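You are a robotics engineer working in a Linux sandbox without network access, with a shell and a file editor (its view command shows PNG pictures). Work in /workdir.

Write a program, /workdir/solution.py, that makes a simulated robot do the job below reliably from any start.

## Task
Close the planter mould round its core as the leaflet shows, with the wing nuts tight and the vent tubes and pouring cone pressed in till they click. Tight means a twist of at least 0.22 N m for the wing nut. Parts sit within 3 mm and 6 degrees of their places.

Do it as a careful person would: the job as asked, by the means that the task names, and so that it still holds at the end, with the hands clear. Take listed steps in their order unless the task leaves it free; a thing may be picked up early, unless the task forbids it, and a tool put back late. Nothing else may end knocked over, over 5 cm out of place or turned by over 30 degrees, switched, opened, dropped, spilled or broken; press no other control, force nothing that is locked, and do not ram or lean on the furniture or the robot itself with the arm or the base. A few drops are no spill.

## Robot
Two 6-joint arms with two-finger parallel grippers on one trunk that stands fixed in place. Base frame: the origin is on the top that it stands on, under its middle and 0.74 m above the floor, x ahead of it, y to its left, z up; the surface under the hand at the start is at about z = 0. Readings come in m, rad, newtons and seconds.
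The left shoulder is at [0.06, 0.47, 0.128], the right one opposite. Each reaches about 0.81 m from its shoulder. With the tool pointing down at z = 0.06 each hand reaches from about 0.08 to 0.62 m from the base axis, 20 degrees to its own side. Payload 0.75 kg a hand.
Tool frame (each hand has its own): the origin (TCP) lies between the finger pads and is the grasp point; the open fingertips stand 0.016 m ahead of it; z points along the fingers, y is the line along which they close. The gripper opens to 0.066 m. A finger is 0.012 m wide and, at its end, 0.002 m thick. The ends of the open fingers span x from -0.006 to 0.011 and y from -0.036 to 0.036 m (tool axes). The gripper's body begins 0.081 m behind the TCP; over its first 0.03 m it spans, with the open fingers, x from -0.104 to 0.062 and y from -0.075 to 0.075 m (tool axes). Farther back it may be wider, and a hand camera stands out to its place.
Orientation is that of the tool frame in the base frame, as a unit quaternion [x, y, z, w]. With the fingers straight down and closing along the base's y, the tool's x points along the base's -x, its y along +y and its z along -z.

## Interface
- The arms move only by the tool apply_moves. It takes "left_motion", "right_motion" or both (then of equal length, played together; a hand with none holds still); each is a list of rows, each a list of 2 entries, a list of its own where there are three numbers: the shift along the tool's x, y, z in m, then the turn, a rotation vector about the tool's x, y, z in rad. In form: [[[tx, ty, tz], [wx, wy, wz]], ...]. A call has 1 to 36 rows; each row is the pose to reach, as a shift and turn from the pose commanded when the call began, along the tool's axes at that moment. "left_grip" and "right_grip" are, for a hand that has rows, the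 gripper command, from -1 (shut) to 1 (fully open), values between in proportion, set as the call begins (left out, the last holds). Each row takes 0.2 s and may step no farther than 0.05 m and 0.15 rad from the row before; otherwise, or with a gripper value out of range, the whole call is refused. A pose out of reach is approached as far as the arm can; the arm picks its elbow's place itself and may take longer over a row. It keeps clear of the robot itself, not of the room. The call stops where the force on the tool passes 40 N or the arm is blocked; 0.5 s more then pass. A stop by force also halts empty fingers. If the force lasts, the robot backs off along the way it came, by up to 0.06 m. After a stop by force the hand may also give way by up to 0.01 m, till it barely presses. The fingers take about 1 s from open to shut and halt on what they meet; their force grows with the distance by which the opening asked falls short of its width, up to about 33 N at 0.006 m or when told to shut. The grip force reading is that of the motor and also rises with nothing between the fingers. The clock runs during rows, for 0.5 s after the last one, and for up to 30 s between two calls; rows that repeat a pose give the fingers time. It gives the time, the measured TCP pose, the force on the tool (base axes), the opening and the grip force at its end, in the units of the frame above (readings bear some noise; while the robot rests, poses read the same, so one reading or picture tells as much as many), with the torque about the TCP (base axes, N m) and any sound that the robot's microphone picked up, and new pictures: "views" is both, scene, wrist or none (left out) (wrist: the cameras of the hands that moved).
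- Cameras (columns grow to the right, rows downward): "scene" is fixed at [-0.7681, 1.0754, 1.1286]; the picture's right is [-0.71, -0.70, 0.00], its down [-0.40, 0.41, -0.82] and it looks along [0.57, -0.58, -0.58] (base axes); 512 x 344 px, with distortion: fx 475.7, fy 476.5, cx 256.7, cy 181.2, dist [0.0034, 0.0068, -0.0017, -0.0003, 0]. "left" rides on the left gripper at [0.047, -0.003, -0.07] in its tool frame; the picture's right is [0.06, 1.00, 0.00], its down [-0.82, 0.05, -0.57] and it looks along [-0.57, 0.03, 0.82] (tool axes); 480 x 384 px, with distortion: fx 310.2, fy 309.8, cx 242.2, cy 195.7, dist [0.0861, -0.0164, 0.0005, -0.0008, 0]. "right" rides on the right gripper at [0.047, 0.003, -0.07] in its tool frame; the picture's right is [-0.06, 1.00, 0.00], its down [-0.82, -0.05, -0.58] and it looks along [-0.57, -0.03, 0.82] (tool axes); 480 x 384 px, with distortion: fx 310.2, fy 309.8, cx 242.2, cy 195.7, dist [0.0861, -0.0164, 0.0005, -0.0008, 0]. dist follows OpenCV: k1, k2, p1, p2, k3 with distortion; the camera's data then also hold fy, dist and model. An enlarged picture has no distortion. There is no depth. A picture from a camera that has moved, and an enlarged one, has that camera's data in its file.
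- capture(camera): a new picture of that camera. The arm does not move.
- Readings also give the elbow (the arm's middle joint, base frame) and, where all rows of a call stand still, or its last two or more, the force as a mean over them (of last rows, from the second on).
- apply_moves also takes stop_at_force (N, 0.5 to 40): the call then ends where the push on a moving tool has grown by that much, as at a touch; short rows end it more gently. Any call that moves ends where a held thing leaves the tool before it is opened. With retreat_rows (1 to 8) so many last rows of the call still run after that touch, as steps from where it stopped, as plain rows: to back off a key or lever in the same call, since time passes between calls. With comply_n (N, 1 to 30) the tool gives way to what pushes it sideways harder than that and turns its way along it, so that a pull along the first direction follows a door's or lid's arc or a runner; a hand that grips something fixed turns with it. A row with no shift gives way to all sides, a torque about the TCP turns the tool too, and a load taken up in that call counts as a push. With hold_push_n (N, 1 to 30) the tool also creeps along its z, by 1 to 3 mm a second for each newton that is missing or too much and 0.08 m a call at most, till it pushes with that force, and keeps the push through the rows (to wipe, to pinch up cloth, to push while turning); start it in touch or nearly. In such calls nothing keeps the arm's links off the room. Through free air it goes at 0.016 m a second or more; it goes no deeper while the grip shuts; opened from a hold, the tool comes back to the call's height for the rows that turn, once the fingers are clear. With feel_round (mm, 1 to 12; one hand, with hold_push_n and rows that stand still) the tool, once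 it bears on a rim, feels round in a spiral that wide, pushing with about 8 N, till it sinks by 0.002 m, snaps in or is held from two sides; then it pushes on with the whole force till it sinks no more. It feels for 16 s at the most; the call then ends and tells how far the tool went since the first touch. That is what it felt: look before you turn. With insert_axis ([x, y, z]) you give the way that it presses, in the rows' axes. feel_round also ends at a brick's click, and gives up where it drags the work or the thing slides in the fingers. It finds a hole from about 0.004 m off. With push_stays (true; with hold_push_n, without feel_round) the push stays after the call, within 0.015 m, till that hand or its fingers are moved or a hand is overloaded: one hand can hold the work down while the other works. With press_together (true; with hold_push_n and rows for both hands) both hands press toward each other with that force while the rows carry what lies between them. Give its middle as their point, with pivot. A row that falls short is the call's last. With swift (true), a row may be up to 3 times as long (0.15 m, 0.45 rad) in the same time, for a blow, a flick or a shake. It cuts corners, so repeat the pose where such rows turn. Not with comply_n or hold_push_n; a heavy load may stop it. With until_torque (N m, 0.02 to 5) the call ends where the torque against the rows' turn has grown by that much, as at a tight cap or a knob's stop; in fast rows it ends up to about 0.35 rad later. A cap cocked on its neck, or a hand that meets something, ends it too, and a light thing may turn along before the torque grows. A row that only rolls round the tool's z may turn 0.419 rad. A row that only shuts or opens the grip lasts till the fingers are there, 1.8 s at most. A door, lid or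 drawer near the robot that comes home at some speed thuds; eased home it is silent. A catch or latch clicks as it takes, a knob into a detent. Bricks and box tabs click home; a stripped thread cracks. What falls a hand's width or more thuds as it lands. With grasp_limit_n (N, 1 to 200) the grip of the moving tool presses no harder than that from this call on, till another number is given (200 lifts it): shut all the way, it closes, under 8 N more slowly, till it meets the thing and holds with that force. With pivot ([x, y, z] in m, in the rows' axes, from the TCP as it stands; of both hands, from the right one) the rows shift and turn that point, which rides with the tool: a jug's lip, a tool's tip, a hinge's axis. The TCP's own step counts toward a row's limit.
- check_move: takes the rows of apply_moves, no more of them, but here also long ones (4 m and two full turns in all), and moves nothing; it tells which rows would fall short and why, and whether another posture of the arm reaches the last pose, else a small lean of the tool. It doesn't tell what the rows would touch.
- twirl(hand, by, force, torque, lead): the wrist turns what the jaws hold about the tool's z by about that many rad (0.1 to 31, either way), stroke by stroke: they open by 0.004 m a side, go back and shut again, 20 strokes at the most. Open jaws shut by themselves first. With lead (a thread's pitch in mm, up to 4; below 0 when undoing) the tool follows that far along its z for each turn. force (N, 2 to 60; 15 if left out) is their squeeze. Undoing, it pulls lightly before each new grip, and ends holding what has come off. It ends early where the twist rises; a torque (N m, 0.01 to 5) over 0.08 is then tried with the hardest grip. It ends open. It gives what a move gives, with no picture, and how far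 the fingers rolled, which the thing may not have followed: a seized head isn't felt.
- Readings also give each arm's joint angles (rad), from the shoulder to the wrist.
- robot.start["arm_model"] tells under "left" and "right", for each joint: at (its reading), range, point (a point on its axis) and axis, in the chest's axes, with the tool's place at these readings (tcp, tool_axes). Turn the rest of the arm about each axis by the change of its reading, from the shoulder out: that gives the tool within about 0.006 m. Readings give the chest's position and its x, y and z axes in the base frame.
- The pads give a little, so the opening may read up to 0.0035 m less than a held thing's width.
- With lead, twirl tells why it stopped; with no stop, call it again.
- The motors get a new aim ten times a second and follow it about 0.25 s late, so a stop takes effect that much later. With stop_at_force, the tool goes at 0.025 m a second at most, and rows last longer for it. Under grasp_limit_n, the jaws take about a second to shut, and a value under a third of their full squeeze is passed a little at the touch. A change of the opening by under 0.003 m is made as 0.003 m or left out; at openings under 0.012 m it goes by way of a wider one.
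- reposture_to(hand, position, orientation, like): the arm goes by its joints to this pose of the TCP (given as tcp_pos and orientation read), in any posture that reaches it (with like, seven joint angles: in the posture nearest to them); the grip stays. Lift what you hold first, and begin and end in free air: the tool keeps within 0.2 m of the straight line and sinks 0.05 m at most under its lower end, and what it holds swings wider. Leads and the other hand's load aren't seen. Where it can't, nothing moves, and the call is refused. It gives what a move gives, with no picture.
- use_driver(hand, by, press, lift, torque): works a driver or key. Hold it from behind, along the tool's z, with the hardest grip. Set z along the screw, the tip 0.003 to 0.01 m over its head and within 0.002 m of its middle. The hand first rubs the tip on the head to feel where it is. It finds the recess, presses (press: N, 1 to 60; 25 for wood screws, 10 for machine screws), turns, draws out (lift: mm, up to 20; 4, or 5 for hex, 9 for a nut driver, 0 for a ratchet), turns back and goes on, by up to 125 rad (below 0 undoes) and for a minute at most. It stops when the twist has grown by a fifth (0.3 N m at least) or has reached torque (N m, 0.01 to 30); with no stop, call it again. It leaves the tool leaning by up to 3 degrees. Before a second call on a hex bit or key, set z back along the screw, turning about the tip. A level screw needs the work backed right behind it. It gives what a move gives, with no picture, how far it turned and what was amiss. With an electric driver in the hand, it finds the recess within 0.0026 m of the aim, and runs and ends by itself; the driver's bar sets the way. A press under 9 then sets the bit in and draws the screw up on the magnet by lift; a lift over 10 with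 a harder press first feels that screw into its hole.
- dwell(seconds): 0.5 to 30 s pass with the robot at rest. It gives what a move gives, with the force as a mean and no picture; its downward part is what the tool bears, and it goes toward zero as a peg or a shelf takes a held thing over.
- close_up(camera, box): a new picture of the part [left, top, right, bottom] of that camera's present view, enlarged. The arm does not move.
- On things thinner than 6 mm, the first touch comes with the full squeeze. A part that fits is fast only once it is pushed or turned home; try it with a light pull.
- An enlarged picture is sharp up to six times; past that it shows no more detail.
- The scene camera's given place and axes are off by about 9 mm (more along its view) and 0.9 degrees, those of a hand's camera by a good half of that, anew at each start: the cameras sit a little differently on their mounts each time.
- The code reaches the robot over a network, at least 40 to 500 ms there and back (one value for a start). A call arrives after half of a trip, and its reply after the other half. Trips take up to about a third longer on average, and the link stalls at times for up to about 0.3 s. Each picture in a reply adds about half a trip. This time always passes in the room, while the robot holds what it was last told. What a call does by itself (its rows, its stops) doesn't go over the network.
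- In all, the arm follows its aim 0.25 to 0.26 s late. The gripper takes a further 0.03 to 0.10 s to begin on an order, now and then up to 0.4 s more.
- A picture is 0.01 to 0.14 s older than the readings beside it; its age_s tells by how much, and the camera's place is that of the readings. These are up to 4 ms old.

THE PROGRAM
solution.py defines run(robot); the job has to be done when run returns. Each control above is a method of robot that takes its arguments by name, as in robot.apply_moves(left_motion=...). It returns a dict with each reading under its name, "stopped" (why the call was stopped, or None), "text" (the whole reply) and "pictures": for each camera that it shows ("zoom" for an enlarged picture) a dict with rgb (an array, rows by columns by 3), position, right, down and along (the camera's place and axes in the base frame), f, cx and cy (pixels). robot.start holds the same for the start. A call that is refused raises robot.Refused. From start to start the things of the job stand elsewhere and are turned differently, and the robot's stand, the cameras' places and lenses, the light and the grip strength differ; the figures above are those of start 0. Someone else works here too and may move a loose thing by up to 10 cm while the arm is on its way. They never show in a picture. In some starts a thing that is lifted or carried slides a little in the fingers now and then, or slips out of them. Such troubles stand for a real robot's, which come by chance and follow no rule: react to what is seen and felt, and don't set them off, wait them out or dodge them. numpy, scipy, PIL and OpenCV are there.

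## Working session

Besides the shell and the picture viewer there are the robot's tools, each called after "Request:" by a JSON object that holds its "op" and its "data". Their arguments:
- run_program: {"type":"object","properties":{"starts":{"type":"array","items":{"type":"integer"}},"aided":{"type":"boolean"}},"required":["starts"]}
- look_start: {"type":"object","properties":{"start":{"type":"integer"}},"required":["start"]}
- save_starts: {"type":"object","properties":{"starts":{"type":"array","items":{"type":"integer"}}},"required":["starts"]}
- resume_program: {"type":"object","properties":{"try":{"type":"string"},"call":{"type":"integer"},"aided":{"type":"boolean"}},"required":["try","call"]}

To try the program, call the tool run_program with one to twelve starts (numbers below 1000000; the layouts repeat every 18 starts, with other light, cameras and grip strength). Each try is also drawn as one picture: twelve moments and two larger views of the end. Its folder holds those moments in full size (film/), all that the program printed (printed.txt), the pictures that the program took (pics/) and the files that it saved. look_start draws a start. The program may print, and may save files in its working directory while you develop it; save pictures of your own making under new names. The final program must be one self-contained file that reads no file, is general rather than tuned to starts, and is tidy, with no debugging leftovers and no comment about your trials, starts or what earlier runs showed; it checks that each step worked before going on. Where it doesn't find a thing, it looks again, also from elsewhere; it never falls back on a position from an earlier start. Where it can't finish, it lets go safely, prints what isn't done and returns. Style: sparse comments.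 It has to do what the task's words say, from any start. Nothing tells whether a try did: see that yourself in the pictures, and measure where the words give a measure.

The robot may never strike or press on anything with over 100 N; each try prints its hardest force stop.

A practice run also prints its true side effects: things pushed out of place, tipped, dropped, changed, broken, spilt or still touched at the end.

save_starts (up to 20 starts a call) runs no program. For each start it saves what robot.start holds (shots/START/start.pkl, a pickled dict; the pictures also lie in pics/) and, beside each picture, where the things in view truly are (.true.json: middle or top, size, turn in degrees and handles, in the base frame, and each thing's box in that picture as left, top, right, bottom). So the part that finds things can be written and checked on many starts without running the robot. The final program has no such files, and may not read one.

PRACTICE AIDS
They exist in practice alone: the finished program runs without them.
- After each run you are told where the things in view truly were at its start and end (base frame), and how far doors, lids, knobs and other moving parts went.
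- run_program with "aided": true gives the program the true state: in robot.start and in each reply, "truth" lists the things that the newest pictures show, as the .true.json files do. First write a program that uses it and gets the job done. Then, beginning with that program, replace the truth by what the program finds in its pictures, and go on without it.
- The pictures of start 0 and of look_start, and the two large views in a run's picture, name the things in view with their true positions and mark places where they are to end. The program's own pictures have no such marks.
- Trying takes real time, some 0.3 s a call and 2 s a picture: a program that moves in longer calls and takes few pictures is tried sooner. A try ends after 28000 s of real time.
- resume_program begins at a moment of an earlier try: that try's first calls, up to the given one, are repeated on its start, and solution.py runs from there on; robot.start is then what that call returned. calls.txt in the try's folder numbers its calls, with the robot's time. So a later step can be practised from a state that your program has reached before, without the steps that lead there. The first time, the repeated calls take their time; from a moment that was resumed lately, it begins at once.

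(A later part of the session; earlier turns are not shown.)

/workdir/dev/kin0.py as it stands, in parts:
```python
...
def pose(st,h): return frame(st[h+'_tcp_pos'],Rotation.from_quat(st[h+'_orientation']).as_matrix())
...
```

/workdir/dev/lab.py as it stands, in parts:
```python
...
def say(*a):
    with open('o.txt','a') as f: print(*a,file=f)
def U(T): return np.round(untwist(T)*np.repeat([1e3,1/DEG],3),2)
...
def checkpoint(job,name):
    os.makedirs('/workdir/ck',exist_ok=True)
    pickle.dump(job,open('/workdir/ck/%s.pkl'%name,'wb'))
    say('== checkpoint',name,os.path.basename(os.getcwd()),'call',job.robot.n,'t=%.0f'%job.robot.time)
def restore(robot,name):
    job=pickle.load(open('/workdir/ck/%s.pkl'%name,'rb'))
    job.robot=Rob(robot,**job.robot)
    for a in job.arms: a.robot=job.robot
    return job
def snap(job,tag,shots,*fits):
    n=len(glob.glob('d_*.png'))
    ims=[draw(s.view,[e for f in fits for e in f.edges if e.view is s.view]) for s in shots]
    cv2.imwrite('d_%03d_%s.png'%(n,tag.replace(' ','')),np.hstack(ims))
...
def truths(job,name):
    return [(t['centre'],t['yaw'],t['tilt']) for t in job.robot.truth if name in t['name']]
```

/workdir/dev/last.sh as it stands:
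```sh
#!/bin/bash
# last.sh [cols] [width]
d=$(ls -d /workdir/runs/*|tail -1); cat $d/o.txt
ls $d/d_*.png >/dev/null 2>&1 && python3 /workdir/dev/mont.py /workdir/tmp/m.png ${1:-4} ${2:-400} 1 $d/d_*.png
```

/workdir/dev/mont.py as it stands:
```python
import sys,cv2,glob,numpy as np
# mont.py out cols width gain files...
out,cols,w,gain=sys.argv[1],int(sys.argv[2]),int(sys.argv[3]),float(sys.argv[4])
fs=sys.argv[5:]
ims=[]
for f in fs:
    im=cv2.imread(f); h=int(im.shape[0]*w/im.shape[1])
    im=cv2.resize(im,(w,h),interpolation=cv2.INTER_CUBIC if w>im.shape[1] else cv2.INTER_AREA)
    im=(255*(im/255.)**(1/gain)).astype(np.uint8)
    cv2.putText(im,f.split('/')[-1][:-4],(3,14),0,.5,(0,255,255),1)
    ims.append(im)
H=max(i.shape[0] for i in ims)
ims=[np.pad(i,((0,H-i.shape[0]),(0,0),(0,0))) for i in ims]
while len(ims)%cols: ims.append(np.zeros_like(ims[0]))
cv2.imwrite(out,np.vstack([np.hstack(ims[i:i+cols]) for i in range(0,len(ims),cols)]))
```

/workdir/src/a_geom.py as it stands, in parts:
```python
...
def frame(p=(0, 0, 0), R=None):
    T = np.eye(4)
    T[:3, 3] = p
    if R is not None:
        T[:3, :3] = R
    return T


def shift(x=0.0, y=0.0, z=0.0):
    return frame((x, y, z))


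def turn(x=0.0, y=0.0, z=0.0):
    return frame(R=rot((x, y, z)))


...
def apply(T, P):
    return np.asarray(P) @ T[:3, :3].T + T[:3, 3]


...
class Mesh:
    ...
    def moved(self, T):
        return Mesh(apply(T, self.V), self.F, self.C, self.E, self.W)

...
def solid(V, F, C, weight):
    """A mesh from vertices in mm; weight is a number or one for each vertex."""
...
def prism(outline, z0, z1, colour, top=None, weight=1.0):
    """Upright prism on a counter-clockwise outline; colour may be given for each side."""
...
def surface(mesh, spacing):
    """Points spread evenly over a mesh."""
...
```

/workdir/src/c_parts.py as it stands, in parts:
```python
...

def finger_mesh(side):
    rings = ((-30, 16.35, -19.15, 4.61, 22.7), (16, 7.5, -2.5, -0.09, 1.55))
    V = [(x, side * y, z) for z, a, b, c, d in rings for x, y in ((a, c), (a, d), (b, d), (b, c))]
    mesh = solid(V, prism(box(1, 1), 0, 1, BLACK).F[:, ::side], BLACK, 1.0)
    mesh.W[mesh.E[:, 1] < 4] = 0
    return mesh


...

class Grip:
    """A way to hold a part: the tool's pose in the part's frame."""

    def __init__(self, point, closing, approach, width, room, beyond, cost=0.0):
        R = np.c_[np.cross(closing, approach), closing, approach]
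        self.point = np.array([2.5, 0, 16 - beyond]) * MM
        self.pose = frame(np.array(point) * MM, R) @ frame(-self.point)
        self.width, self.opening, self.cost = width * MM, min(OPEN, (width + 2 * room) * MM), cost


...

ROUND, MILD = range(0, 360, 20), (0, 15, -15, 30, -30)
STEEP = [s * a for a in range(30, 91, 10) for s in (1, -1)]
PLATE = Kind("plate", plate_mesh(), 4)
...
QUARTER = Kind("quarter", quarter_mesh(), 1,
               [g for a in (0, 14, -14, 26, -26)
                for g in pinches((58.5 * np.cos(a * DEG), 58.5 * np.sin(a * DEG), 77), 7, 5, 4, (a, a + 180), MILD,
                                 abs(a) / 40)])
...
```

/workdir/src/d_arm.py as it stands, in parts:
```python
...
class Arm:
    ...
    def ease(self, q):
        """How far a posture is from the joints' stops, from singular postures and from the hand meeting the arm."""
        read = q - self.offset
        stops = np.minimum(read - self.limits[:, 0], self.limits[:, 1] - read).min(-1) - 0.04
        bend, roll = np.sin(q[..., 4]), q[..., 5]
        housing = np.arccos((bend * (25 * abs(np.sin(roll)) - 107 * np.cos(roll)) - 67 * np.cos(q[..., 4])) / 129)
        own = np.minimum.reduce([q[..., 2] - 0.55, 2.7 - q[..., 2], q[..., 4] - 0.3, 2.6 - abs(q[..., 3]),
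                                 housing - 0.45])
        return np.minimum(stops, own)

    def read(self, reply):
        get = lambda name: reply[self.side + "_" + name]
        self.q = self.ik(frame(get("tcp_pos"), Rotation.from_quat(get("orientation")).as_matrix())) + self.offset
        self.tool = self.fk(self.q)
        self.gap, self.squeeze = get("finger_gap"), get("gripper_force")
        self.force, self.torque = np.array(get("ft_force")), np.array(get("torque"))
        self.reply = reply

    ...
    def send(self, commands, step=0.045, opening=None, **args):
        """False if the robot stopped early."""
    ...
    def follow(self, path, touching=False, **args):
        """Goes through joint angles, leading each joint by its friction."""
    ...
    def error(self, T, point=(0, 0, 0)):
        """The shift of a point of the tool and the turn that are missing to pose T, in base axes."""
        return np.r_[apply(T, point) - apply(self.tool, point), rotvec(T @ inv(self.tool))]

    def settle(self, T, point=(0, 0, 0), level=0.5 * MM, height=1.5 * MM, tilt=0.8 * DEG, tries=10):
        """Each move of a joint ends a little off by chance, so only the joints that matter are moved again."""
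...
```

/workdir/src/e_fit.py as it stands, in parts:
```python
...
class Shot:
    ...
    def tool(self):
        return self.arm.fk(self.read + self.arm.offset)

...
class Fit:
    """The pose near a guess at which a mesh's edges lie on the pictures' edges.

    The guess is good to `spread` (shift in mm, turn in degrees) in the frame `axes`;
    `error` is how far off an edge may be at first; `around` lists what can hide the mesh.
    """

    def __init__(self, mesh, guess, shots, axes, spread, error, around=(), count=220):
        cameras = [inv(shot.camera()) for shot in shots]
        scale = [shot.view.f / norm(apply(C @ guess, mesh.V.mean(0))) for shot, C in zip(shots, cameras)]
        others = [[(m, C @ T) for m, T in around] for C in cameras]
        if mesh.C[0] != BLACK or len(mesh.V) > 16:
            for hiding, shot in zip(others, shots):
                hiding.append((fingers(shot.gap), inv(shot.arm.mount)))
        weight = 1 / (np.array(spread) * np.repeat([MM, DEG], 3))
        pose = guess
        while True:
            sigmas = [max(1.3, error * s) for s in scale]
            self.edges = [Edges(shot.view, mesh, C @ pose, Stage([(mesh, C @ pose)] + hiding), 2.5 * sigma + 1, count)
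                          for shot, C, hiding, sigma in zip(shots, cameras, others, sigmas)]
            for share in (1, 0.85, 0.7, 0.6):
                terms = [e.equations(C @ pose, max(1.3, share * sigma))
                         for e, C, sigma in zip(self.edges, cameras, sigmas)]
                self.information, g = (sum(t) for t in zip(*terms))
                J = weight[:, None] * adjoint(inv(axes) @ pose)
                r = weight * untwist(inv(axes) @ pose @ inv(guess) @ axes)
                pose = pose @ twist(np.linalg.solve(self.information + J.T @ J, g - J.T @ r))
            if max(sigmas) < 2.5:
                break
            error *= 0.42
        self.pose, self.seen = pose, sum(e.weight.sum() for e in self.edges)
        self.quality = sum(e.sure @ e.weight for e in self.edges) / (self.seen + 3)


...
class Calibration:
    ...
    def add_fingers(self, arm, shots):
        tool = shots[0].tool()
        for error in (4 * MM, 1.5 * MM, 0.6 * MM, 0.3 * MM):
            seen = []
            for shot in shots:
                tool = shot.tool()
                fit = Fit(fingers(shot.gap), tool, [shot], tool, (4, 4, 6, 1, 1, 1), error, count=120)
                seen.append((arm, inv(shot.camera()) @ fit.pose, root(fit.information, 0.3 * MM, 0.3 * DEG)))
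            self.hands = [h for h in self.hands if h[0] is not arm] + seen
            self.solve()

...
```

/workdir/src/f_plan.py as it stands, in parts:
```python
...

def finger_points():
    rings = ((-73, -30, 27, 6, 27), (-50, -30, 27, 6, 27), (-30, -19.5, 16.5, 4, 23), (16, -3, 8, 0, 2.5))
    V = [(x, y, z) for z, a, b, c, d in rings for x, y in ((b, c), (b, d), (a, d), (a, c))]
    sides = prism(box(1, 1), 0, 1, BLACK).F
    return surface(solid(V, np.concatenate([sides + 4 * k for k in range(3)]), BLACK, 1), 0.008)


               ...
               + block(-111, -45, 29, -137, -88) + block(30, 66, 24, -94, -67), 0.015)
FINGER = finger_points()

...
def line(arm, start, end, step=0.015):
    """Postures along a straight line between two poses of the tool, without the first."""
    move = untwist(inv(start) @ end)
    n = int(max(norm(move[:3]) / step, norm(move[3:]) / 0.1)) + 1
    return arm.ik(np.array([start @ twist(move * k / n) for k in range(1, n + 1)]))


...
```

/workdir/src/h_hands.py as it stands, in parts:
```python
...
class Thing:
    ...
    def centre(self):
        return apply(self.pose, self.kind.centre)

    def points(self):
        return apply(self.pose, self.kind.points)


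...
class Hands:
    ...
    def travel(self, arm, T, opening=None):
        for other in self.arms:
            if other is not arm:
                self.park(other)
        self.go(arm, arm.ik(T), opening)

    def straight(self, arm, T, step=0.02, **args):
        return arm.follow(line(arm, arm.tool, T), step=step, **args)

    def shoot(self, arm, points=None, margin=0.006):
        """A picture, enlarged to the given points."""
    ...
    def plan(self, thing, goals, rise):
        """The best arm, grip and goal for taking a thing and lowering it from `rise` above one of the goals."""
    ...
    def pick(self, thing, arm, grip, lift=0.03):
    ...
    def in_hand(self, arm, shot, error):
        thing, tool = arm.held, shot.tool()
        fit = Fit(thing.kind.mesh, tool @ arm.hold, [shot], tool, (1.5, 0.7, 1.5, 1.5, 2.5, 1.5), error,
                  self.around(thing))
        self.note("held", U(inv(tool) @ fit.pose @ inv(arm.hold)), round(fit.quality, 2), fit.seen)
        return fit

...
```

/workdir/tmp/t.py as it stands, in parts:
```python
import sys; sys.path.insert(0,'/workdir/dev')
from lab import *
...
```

```bash
cd /workdir; python3 - <<'EOF'
p='/workdir/src/d_arm.py'; s=open(p).read()
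s=s.replace("q[..., 2] - 0.55","q[..., 2] - 0.4")
open(p,'w').write(s)
p='/workdir/src/c_parts.py'; s=open(p).read()
a=s.index("def finger_mesh"); b=s.index("class Grip")
s=s[:a]+'''FINGER_RINGS = ((-73, -30, 27, 8, 30), (-50, -30, 27, 6.5, 27), (-30, -19.15, 16.35, 4.61, 22.7),
                (16, -2.5, 7.5, -0.09, 1.55))


def finger_mesh(side):
    V = [(x, side * y, z) for z, a, b, c, d in FINGER_RINGS for x, y in ((b, c), (b, d), (a, d), (a, c))]
    F = prism(box(1, 1), 0, 1, BLACK).F
    F = np.concatenate([F[:8], F[:8] + 4, F[:8] + 8, F[9::2] + 8])
    mesh = solid(V, F[:, ::side], BLACK, 1.0)
    mesh.W[mesh.E[:, 1] < 12] = 0
    return mesh


FINGERS = finger_mesh(1), finger_mesh(-1)


def fingers(gap):
    mesh = FINGERS[0].moved(shift(y=gap / 2)) + FINGERS[1].moved(shift(y=-gap / 2))
    mesh.crease[:] = False
    return mesh


'''+s[b:]
s=s.replace("ROUND, MILD = range(0, 360, 20), (0, 15, -15, 30, -30)","ROUND, MILD = range(0, 360, 20), (0, 15, -15, 30, -30, 45, -45)")
s=s.replace("(0, 14, -14, 26, -26)","(0, 15, -15, 28, -28)")
open(p,'w').write(s)
p='/workdir/src/f_plan.py'; s=open(p).read()
a=s.index("def finger_points"); b=s.index("BODY = ")
s=s[:a]+s[b:]
s=s.replace("FINGER = finger_points()","FINGER = surface(FINGERS[0], 0.008)")
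open(p,'w').write(s)
p='/workdir/src/e_fit.py'; s=open(p).read()
s=s.replace('''        if mesh.C[0] != BLACK or len(mesh.V) > 16:
            for hiding, shot in zip(others, shots):
                hiding.append((fingers(shot.gap), inv(shot.arm.mount)))
''','''        for hiding, shot in zip(others, shots if around is not None else ()):
            hiding.append((fingers(shot.gap), inv(shot.arm.mount)))
''').replace("for m, T in around]","for m, T in around or ()]").replace("error, count=120)","error, None, 120)")
s=s.replace("`around` lists what can hide the mesh.","`around` lists what, besides the fingers, can hide the mesh.")
open(p,'w').write(s)
EOF
cat > dev/ex.py <<'EOF'
from lab import *
def assembly(job):
    m=PLATE.mesh
    for t in job.things:
        if t.seat is not None: m=m+t.kind.mesh.moved(inv(job.things[0].pose)@t.pose)
    return m
def sight(job,arm,seat,pts=None,margin=.03,up=0):
    plate=job.things[0]; thing=arm.held; thing.pose=arm.tool@arm.hold
    P=np.r_[thing.points(),apply(plate.pose@seat,thing.kind.points)] if pts is None else apply(thing.pose,pts)
    s=job.shoot(arm,P,margin)
    f=job.in_hand(arm,s,3*MM if pts is None else 1*MM); arm.hold=inv(s.tool())@f.pose; thing.pose=f.pose
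    g=Fit(assembly(job),plate.pose,[s],frame(plate.centre()),(1.5,1.5,1,.3,.3,.3),2*MM,[(thing.kind.mesh,f.pose)],300)
    say('  plate',U(inv(plate.pose)@g.pose),round(g.quality,2),round(g.seen),'part vs seat',U(inv(g.pose@seat)@f.pose))
    snap(job,'sight',[s],f,g)
    return g.pose
def measure(job,arm,thing):
    plate=job.things[0]; s=job.shoot(arm,thing.points(),.03); seat=thing.seat; thing.seat=None
    g=Fit(assembly(job),plate.pose,[s],frame(plate.centre()),(1.5,1.5,1,.3,.3,.3),2*MM,[(thing.kind.mesh,thing.pose)],300)
    f=Fit(thing.kind.mesh,g.pose@seat,[s],frame(thing.centre()),(2,2,2,1,1,2),2*MM,[(assembly(job),g.pose)])
    thing.seat=seat; thing.pose=plate.pose@inv(g.pose)@f.pose
    say('  placed',U(inv(g.pose@seat)@f.pose),round(f.quality,2),round(g.quality,2)); snap(job,'placed',[s],f,g)
def put(job,things,seats,rise,entry,point,out=0,pts=None,feel=False):
    plate=job.things[0]
    for thing in things:
        p=job.plan(thing,[plate.pose@s for s in seats],rise)
        if p: break
    arm,grip,goal=p
    seat=inv(plate.pose)@goal
    say(arm.side,U(grip.pose),U(seat))
    job.pick(thing,arm,grip)
    top=seat@shift(x=out,z=entry)
    job.travel(arm,shift(z=.012)@plate.pose@top@inv(arm.hold))
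    M=sight(job,arm,top)
    for k in range(4):
        T=M@top@inv(arm.hold); P=apply(arm.hold,point)
        job.straight(arm,shift(z=.004)@T,step=.01)
        ok=arm.settle(shift(z=.004)@T,P,.6*MM,2*MM,.6*DEG,4); say('  settle',ok,np.round(arm.error(T,P)*1e3,1))
        M=sight(job,arm,top,pts); T=M@top@inv(arm.hold)
        arm.follow(line(arm,T,shift(z=-.010)@T),step=.004,touching=True); e=arm.error(shift(z=-.01)@T,P); say('  in',np.round(e*1e3,1),arm.force)
        if e[2]>-.005: break
        M=sight(job,arm,top,pts)
    else: return
    T=M@seat@inv(arm.hold)
    if entry>.03:
        job.straight(arm,T@arm.hold@shift(x=out/2,z=.02)@inv(arm.hold),touching=True); say('  low',np.round(arm.error(T,P)*1e3,1),arm.force)
    arm.follow(line(arm,shift(z=.012 if entry>.03 else .002)@T,shift(z=-.003)@T),step=.006,touching=True); say('  down',np.round(arm.error(T,P)*1e3,1),arm.force)
    sight(job,arm,seat)
    arm.send([arm.command]*2,opening=grip.opening); arm.held=None; thing.pose=plate.pose@seat; thing.seat=seat
    job.straight(arm,shift(z=.05)@arm.tool)
    measure(job,arm,thing)
    say(truths(job,thing.kind.name))
    return seat
def loose(job,kind): return sorted([t for t in job.things if t.kind is kind and t.seat is None],key=lambda t:norm(t.centre()-job.things[0].centre()))
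EOF
cat > solution.py <<'EOF'
import sys; sys.path.insert(0,'/workdir/dev')
from ex import *
@guarded
def run(robot,box):
    job=restore(robot,'core14'); box.append(job)
    S=lambda *A:[turn(z=a*DEG)@shift(z=.018) for a in A]
    put(job,loose(job,QUARTER),S(-45),.12,.012,(.072,0,0))
    put(job,loose(job,QUARTER),S(135),.12,.012,(.072,0,0))
    checkpoint(job,'q2_14')
    put(job,loose(job,QUARTER),S(45),.12,.09,(.06,0,0),.002)
    put(job,loose(job,QUARTER),S(225),.12,.09,(.06,0,0),.002)
    checkpoint(job,'q4_14')
EOF
```

```text
(no output)
```

Request:
{"op": "resume_program", "data": {"try": "022_start14", "call": 77, "aided": true}}

```text
start 14: the program ran to its end; ended at 257 s after 104 calls; force stops 0; side effects: none; picture: runs/023_start14/film.png
truly, at the start (base frame, m): mould plate middle [0.31, 0.008, 0.063], turned -90.0 degrees; mould core middle [0.5, 0.069, 0.035], turned 166.0 degrees; mould quarter middle [0.344, 0.511, 0.045], turned 125.0 degrees; flange clip middle [0.247, 0.384, 0.047], turned 90.0 degrees; mould quarter middle [0.335, 0.284, 0.045], turned 125.0 degrees; flange clip middle [0.299, 0.384, 0.047], turned 90.0 degrees; mould quarter middle [0.445, 0.174, 0.045], turned -114.0 degrees; flange clip middle [0.351, 0.384, 0.047], turned 90.0 degrees; mould quarter middle [0.525, 0.322, 0.045], turned 26.0 degrees; flange clip middle [0.403, 0.384, 0.047], turned 90.0 degrees; mould lid middle [0.265, -0.198, 0.015], turned -94.0 degrees; wing nut middle [0.22, -0.31, 0.009], turned 176.0 degrees; vent tube middle [0.438, 0.05, 0.007], turned 73.0 degrees; wing nut middle [0.419, -0.5, 0.009], turned 51.0 degrees; vent tube middle [0.319, -0.477, 0.007], turned 73.0 degrees; wing nut middle [0.263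, -0.47, 0.009], turned -113.0 degrees
truly, at the end (base frame, m): mould plate middle [0.31, 0.008, 0.063], turned -90.0 degrees; mould core middle [0.31, 0.008, 0.058], turned 174.0 degrees; mould quarter middle [0.267, 0.051, 0.063], turned 135.0 degrees; flange clip middle [0.247, 0.384, 0.047], turned 90.0 degrees; mould quarter middle [0.353, 0.051, 0.063], turned 44.0 degrees; flange clip middle [0.299, 0.384, 0.047], turned 90.0 degrees; mould quarter middle [0.267, -0.035, 0.063], turned -135.0 degrees; flange clip middle [0.351, 0.384, 0.047], turned 90.0 degrees; mould quarter middle [0.372, -0.049, 0.078], turned -91.0 degrees; flange clip middle [0.403, 0.384, 0.047], turned 90.0 degrees; mould lid middle [0.265, -0.198, 0.015], turned -94.0 degrees; vent tube middle [0.438, 0.05, 0.007], turned 73.0 degrees; wing nut middle [0.419, -0.5, 0.009], turned 51.0 degrees; vent tube middle [0.319, -0.477, 0.007], turned 73.0 degrees; wing nut middle [0.263, -0.47, 0.009], turned -113.0 degrees; vent tube middle [0.49, -0.059, 0.007], turned 48.0 degrees
```

```bash
cd /workdir; dev/last.sh 5 320; head -3 $(ls -d runs/*|tail -1)/calls.txt; tail -2 $(ls -d runs/*|tail -1)/calls.txt
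```

```text
  plan quarter 20 0.7854359229380484
left [  56.33  -15.81   89.24 -102.01  132.95   13.43] [  0.  -0.  18.  -0.  -0. -45.]
  refit quarter q=0.75 n=181 [ 1.85  0.91  0.56  0.39 -0.24  0.06]
  at [-2.56  1.7  -5.3  -0.28 -0.71  0.54]
  at [ 0.96  0.63  0.17 -0.14  0.09  0.48]
  gap 0.0057 24.8
  held [ 0.92 -0.13 -0.73 -0.84  0.48 -1.56] 0.64 190.3
  plate [-0.    1.01  0.42  0.19  0.31  0.12] 0.7 247 part vs seat [-0.26 -7.52 10.51 -0.38  0.57  1.07]
  settle True [ 0.2  0.3 -3.7  1.3  1.3 -6.1]
  held [ 0.09  0.09 -0.29  0.09  0.08 -0.11] 0.63 189.39999999999998
  plate [0.3  1.11 0.32 0.14 0.29 0.12] 0.71 245 part vs seat [ 0.57 -0.93  4.11  0.03 -0.08  0.33]
  in [ 0.3 -0.2  0.6 -2.3 -6.9  0.1] [-0.8 -1.1  3.4]
  down [-0.4  0.1 -1.1 -3.1 -3.8  2.4] [ 0.7 -1.3  7.9]
  held [-0.03 -0.02  0.05 -0.29 -0.12 -0.  ] 0.64 190.3
  plate [0.61 1.05 0.08 0.11 0.2  0.07] 0.7 243 part vs seat [-0.49  0.42  1.67 -0.11  0.33 -0.04]
  placed [-0.12  0.    0.36 -0.42  0.47  0.5 ] 0.77 0.7
[([0.344, 0.511, 0.045], 125.0, 0), ([0.335, 0.284, 0.045], 125.0, 0), ([0.268, -0.035, 0.063], -135.0, 0), ([0.525, 0.322, 0.045], 26.0, 0)]
  plan quarter 28 0.8640410518317334
left [ 52.83  25.26  89.    92.71 154.29   0.  ] [  0.  -0.  18.  -0.   0. 135.]
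  refit quarter q=0.71 n=167 [ 0.79  2.24  0.26 -0.27 -0.1   0.62]
  at [-0.47 -0.53 -3.28  0.32  0.13 -0.08]
  at [-1.07 -0.33  1.04 -0.16 -0.18  0.32]
  gap 0.0065 24.8
  held [-0.29  0.56  0.72 -0.36  0.19 -1.22] 0.67 193.9
  plate [-0.63  0.51  0.39 -0.18  0.    0.02] 0.64 206 part vs seat [ 2.54  0.75  5.91  0.86 -0.98  0.72]
  settle False [-1.6 -1.4 -1.5 -4.5  4.3  1.3]
  held [-0.05  0.04  0.08  0.08 -0.02  0.01] 0.68 193.9
  plate [-0.28  0.45  0.54 -0.22 -0.03 -0.03] 0.61 183 part vs seat [ 2.34 -0.19  1.15 -0.14 -0.34 -0.09]
  in [-0.5  0.6 -3.3 10.4  4.6 -2.3] [ 1.1 -0.7  2.9]
  down [-0.7  0.4 -2.2  7.4 -0.9 -4.3] [-1.5  1.3  2. ]
  held [ 0.08 -0.08 -0.22 -0.07  0.02 -0.05] 0.67 193.89999999999998
  plate [-0.19  0.44  0.09 -0.08 -0.02 -0.11] 0.52 117 part vs seat [ 0.14 -0.82  3.19 -0.13  0.4   0.27]
  placed [-0.41  0.16  0.05 -0.16  0.05 -0.03] 0.73 0.68
[([0.344, 0.511, 0.045], 125.0, 0), ([0.353, 0.051, 0.063], 45.0, 0), ([0.268, -0.035, 0.063], -135.0, 0), ([0.525, 0.322, 0.045], 26.0, 0)]
== checkpoint q2_14 023_start14 call 116 t=179
  plan quarter 7 5.863326457028719
left [ 55.51  18.85  88.64  93.91 122.39 -25.16] [ 0. -0. 18.  0. -0. 45.]
  refit quarter q=0.69 n=184 [ 3.01  2.04  1.1  -0.03 -0.08  0.3 ]
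  at [-2.01  2.26 -4.56 -0.12 -0.61 -0.13]
  at [-1.2   0.49 -1.7   0.56 -0.45  0.27]
  gap 0.0057 25.7
  go left [-0.84  0.76  0.54 -0.51  1.66  1.17] gap 2 2
  held [ 1.53  0.62 -5.99  0.14  3.6  -2.18] 0.47 206.5
  plate [ 1.11  0.44  0.08 -0.01  0.01  0.05] 0.8 45 part vs seat [-5.28  8.53 14.73  3.99  2.7   1.83]
  settle False [-1.6 -0.8 -1.   0.3 -3.3  3.5]
  held [ 0.93  0.04 -1.46 -0.58  0.73 -0.97] 0.52 203.8
  plate [0.98 0.23 0.04 0.01 0.04 0.08] 0.75 43 part vs seat [-0.01  3.31  2.35  0.58  0.43  0.81]
  in [ -2.3   2.7 -10.   20.   -0.2   0.4] [ 13.  -13.    7.7]
  held [ 0.39 -0.03 -0.64 -0.57 -0.04 -0.09] 0.5 202.89999999999998
  plate [ 1.83 -0.64  0.82  0.03  0.02 -0.03] 0.7 42 part vs seat [ 3.74  1.21 -1.8  -0.72 -1.22  0.5 ]
  settle False [ -1.9   3.4 -10.2  15.6   4.8   3.4]
  held [-0.1  -0.35 -0.28 -0.02 -0.44  0.46] 0.49 203.8
  plate [1.2  0.47 0.   0.02 0.02 0.04] 0.73 39 part vs seat [ 3.19 -2.55 10.26 -0.77 -1.08 -0.72]
  in [-0.9  3.  -9.8 19.2  6.1 -5.8] [ 13.  -13.8   8.8]
  held [-0.05 -0.48 -0.54  0.54 -1.13  0.53] 0.55 204.7
  plate [ 0.98 -0.15  0.08  0.04  0.02  0.05] 0.75 39 part vs seat [ 1.78 -2.28 -0.2  -1.58 -0.96 -0.53]
  settle True [-0.3 -0.1 -2.9 -3.  -0.6 -0.5]
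  held [-0.14 -0.14 -0.02 -0.13 -0.48  0.33] 0.55 202.89999999999998
  plate [ 1.62  0.19  0.37  0.   -0.01  0.02] 0.77 40 part vs seat [-0.08 -0.05  3.36 -0.11 -0.32 -0.31]
  in [ -0.5   1.2 -11.3  20.6   7.6   1.2] [ 11.3 -10.7   8.8]
  held [ 0.01 -0.04 -0.19  0.03 -0.18  0.1 ] 0.56 204.7
  plate [ 1.22 -0.34  0.37  0.01  0.01  0.02] 0.74 42 part vs seat [ 1.23 -0.34  0.43 -0.66 -1.18 -0.26]
  settle False [-1.4  0.  -2.  -3.8 -0.9 -5.5]
  held [-0.05 -0.07  0.19 -0.28 -0.16  0.17] 0.55 203.8
  plate [1.06 0.08 0.2  0.03 0.   0.  ] 0.77 40 part vs seat [ 0.57 -0.19  2.37  0.04 -0.02  0.24]
  in [  0.5  -0.6 -11.5  15.9   3.2  -4.1] [-5.9  7.3 -1.4]
  held [-0.15 -0.01 -0.11 -0.12 -0.44  0.11] 0.58 205.6
  plate [1.15 0.19 0.15 0.02 0.01 0.  ] 0.78 38 part vs seat [-1.31 -0.92  1.06 -0.89 -0.92  0.16]
  plan quarter 0 inf
  plan quarter 43 1.0547070844659072
left [ 55.86 -17.56  89.   142.8  109.58   0.  ] [   0.   -0.   18.    0.    0. -135.]
  go left [ 0.15 -0.13  2.01  0.    1.27 -0.19] gap 14 6
  refit quarter q=0.83 n=99 [-0.14  2.36  0.07 -0.01  0.06 -0.93]
  at [ 2.61 -1.32 -0.67  0.69 -0.12 -0.09]
  at [ 0.97 -1.09 -0.07  0.58 -0.84  0.23]
  gap 0.0057 24.9
  held [-0.97  0.14 -0.33  0.67  0.82 -1.48] 0.76 166.0
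  plate [-0.57 -0.6  -0.08 -0.12 -0.06  0.22] 0.61 246 part vs seat [-2.61 -4.02 13.05 -0.53  0.84  1.4 ]
  settle False [-0.5 -0.9 -0.  -8.3  2.7  1.6]
  held [ 0.13  0.09 -0.07  0.39 -0.2  -0.21] 0.76 165.09999999999997
  plate [-0.66 -0.44  0.16 -0.02  0.01  0.2 ] 0.6 252 part vs seat [ 0.23 -1.46  0.   -0.38  0.14  0.1 ]
  in [ 0.3 -1.3  0.7 -4.2  4.8 -1.3] [  6.9 -13.8   2.1]
  low [  2.6  -1.9 -22.6   2.9   0.7   2. ] [ 0.7 -2.3  3.9]
  down [-0.6  0.7 -0.6  9.6  6.8  2.4] [ 1.5 -0.8  4.8]
  held [-0.05 -0.02 -0.18  0.04  0.14  0.2 ] 0.68 165.1
  plate [-0.32  0.32  0.41 -0.15  0.11  0.01] 0.6 155 part vs seat [ 0.52  0.44  1.36  0.23  0.78 -0.17]
  placed [-0.06  1.53 -0.49  0.79  0.22 -0.88] 0.78 0.62
[([0.267, 0.051, 0.063], 135.0, 0), ([0.353, 0.051, 0.063], 44.0, 0), ([0.267, -0.035, 0.063], -135.0, 0), ([0.372, -0.049, 0.078], -91.0, 94)]
== checkpoint q4_14 023_start14 call 181 t=256
calls 181 sim 256 wall 157 in calls 153 cpu 5
1 2.0 s apply_moves
2 4.0 s apply_moves
3 5.9 s apply_moves
180 256.5 s apply_moves
181 256.6 s close_up
```

```bash
cd /workdir; d=runs/023_start14; python3 dev/mont.py tmp/m.png 4 400 1 $(ls $d/d_*.png | sed -n '11,14p;19,24p')  $d/film/$(ls $d/film | sed -n 7p) $d/film/$(ls $d/film | sed -n 9p)
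```

```text
(no output)
```

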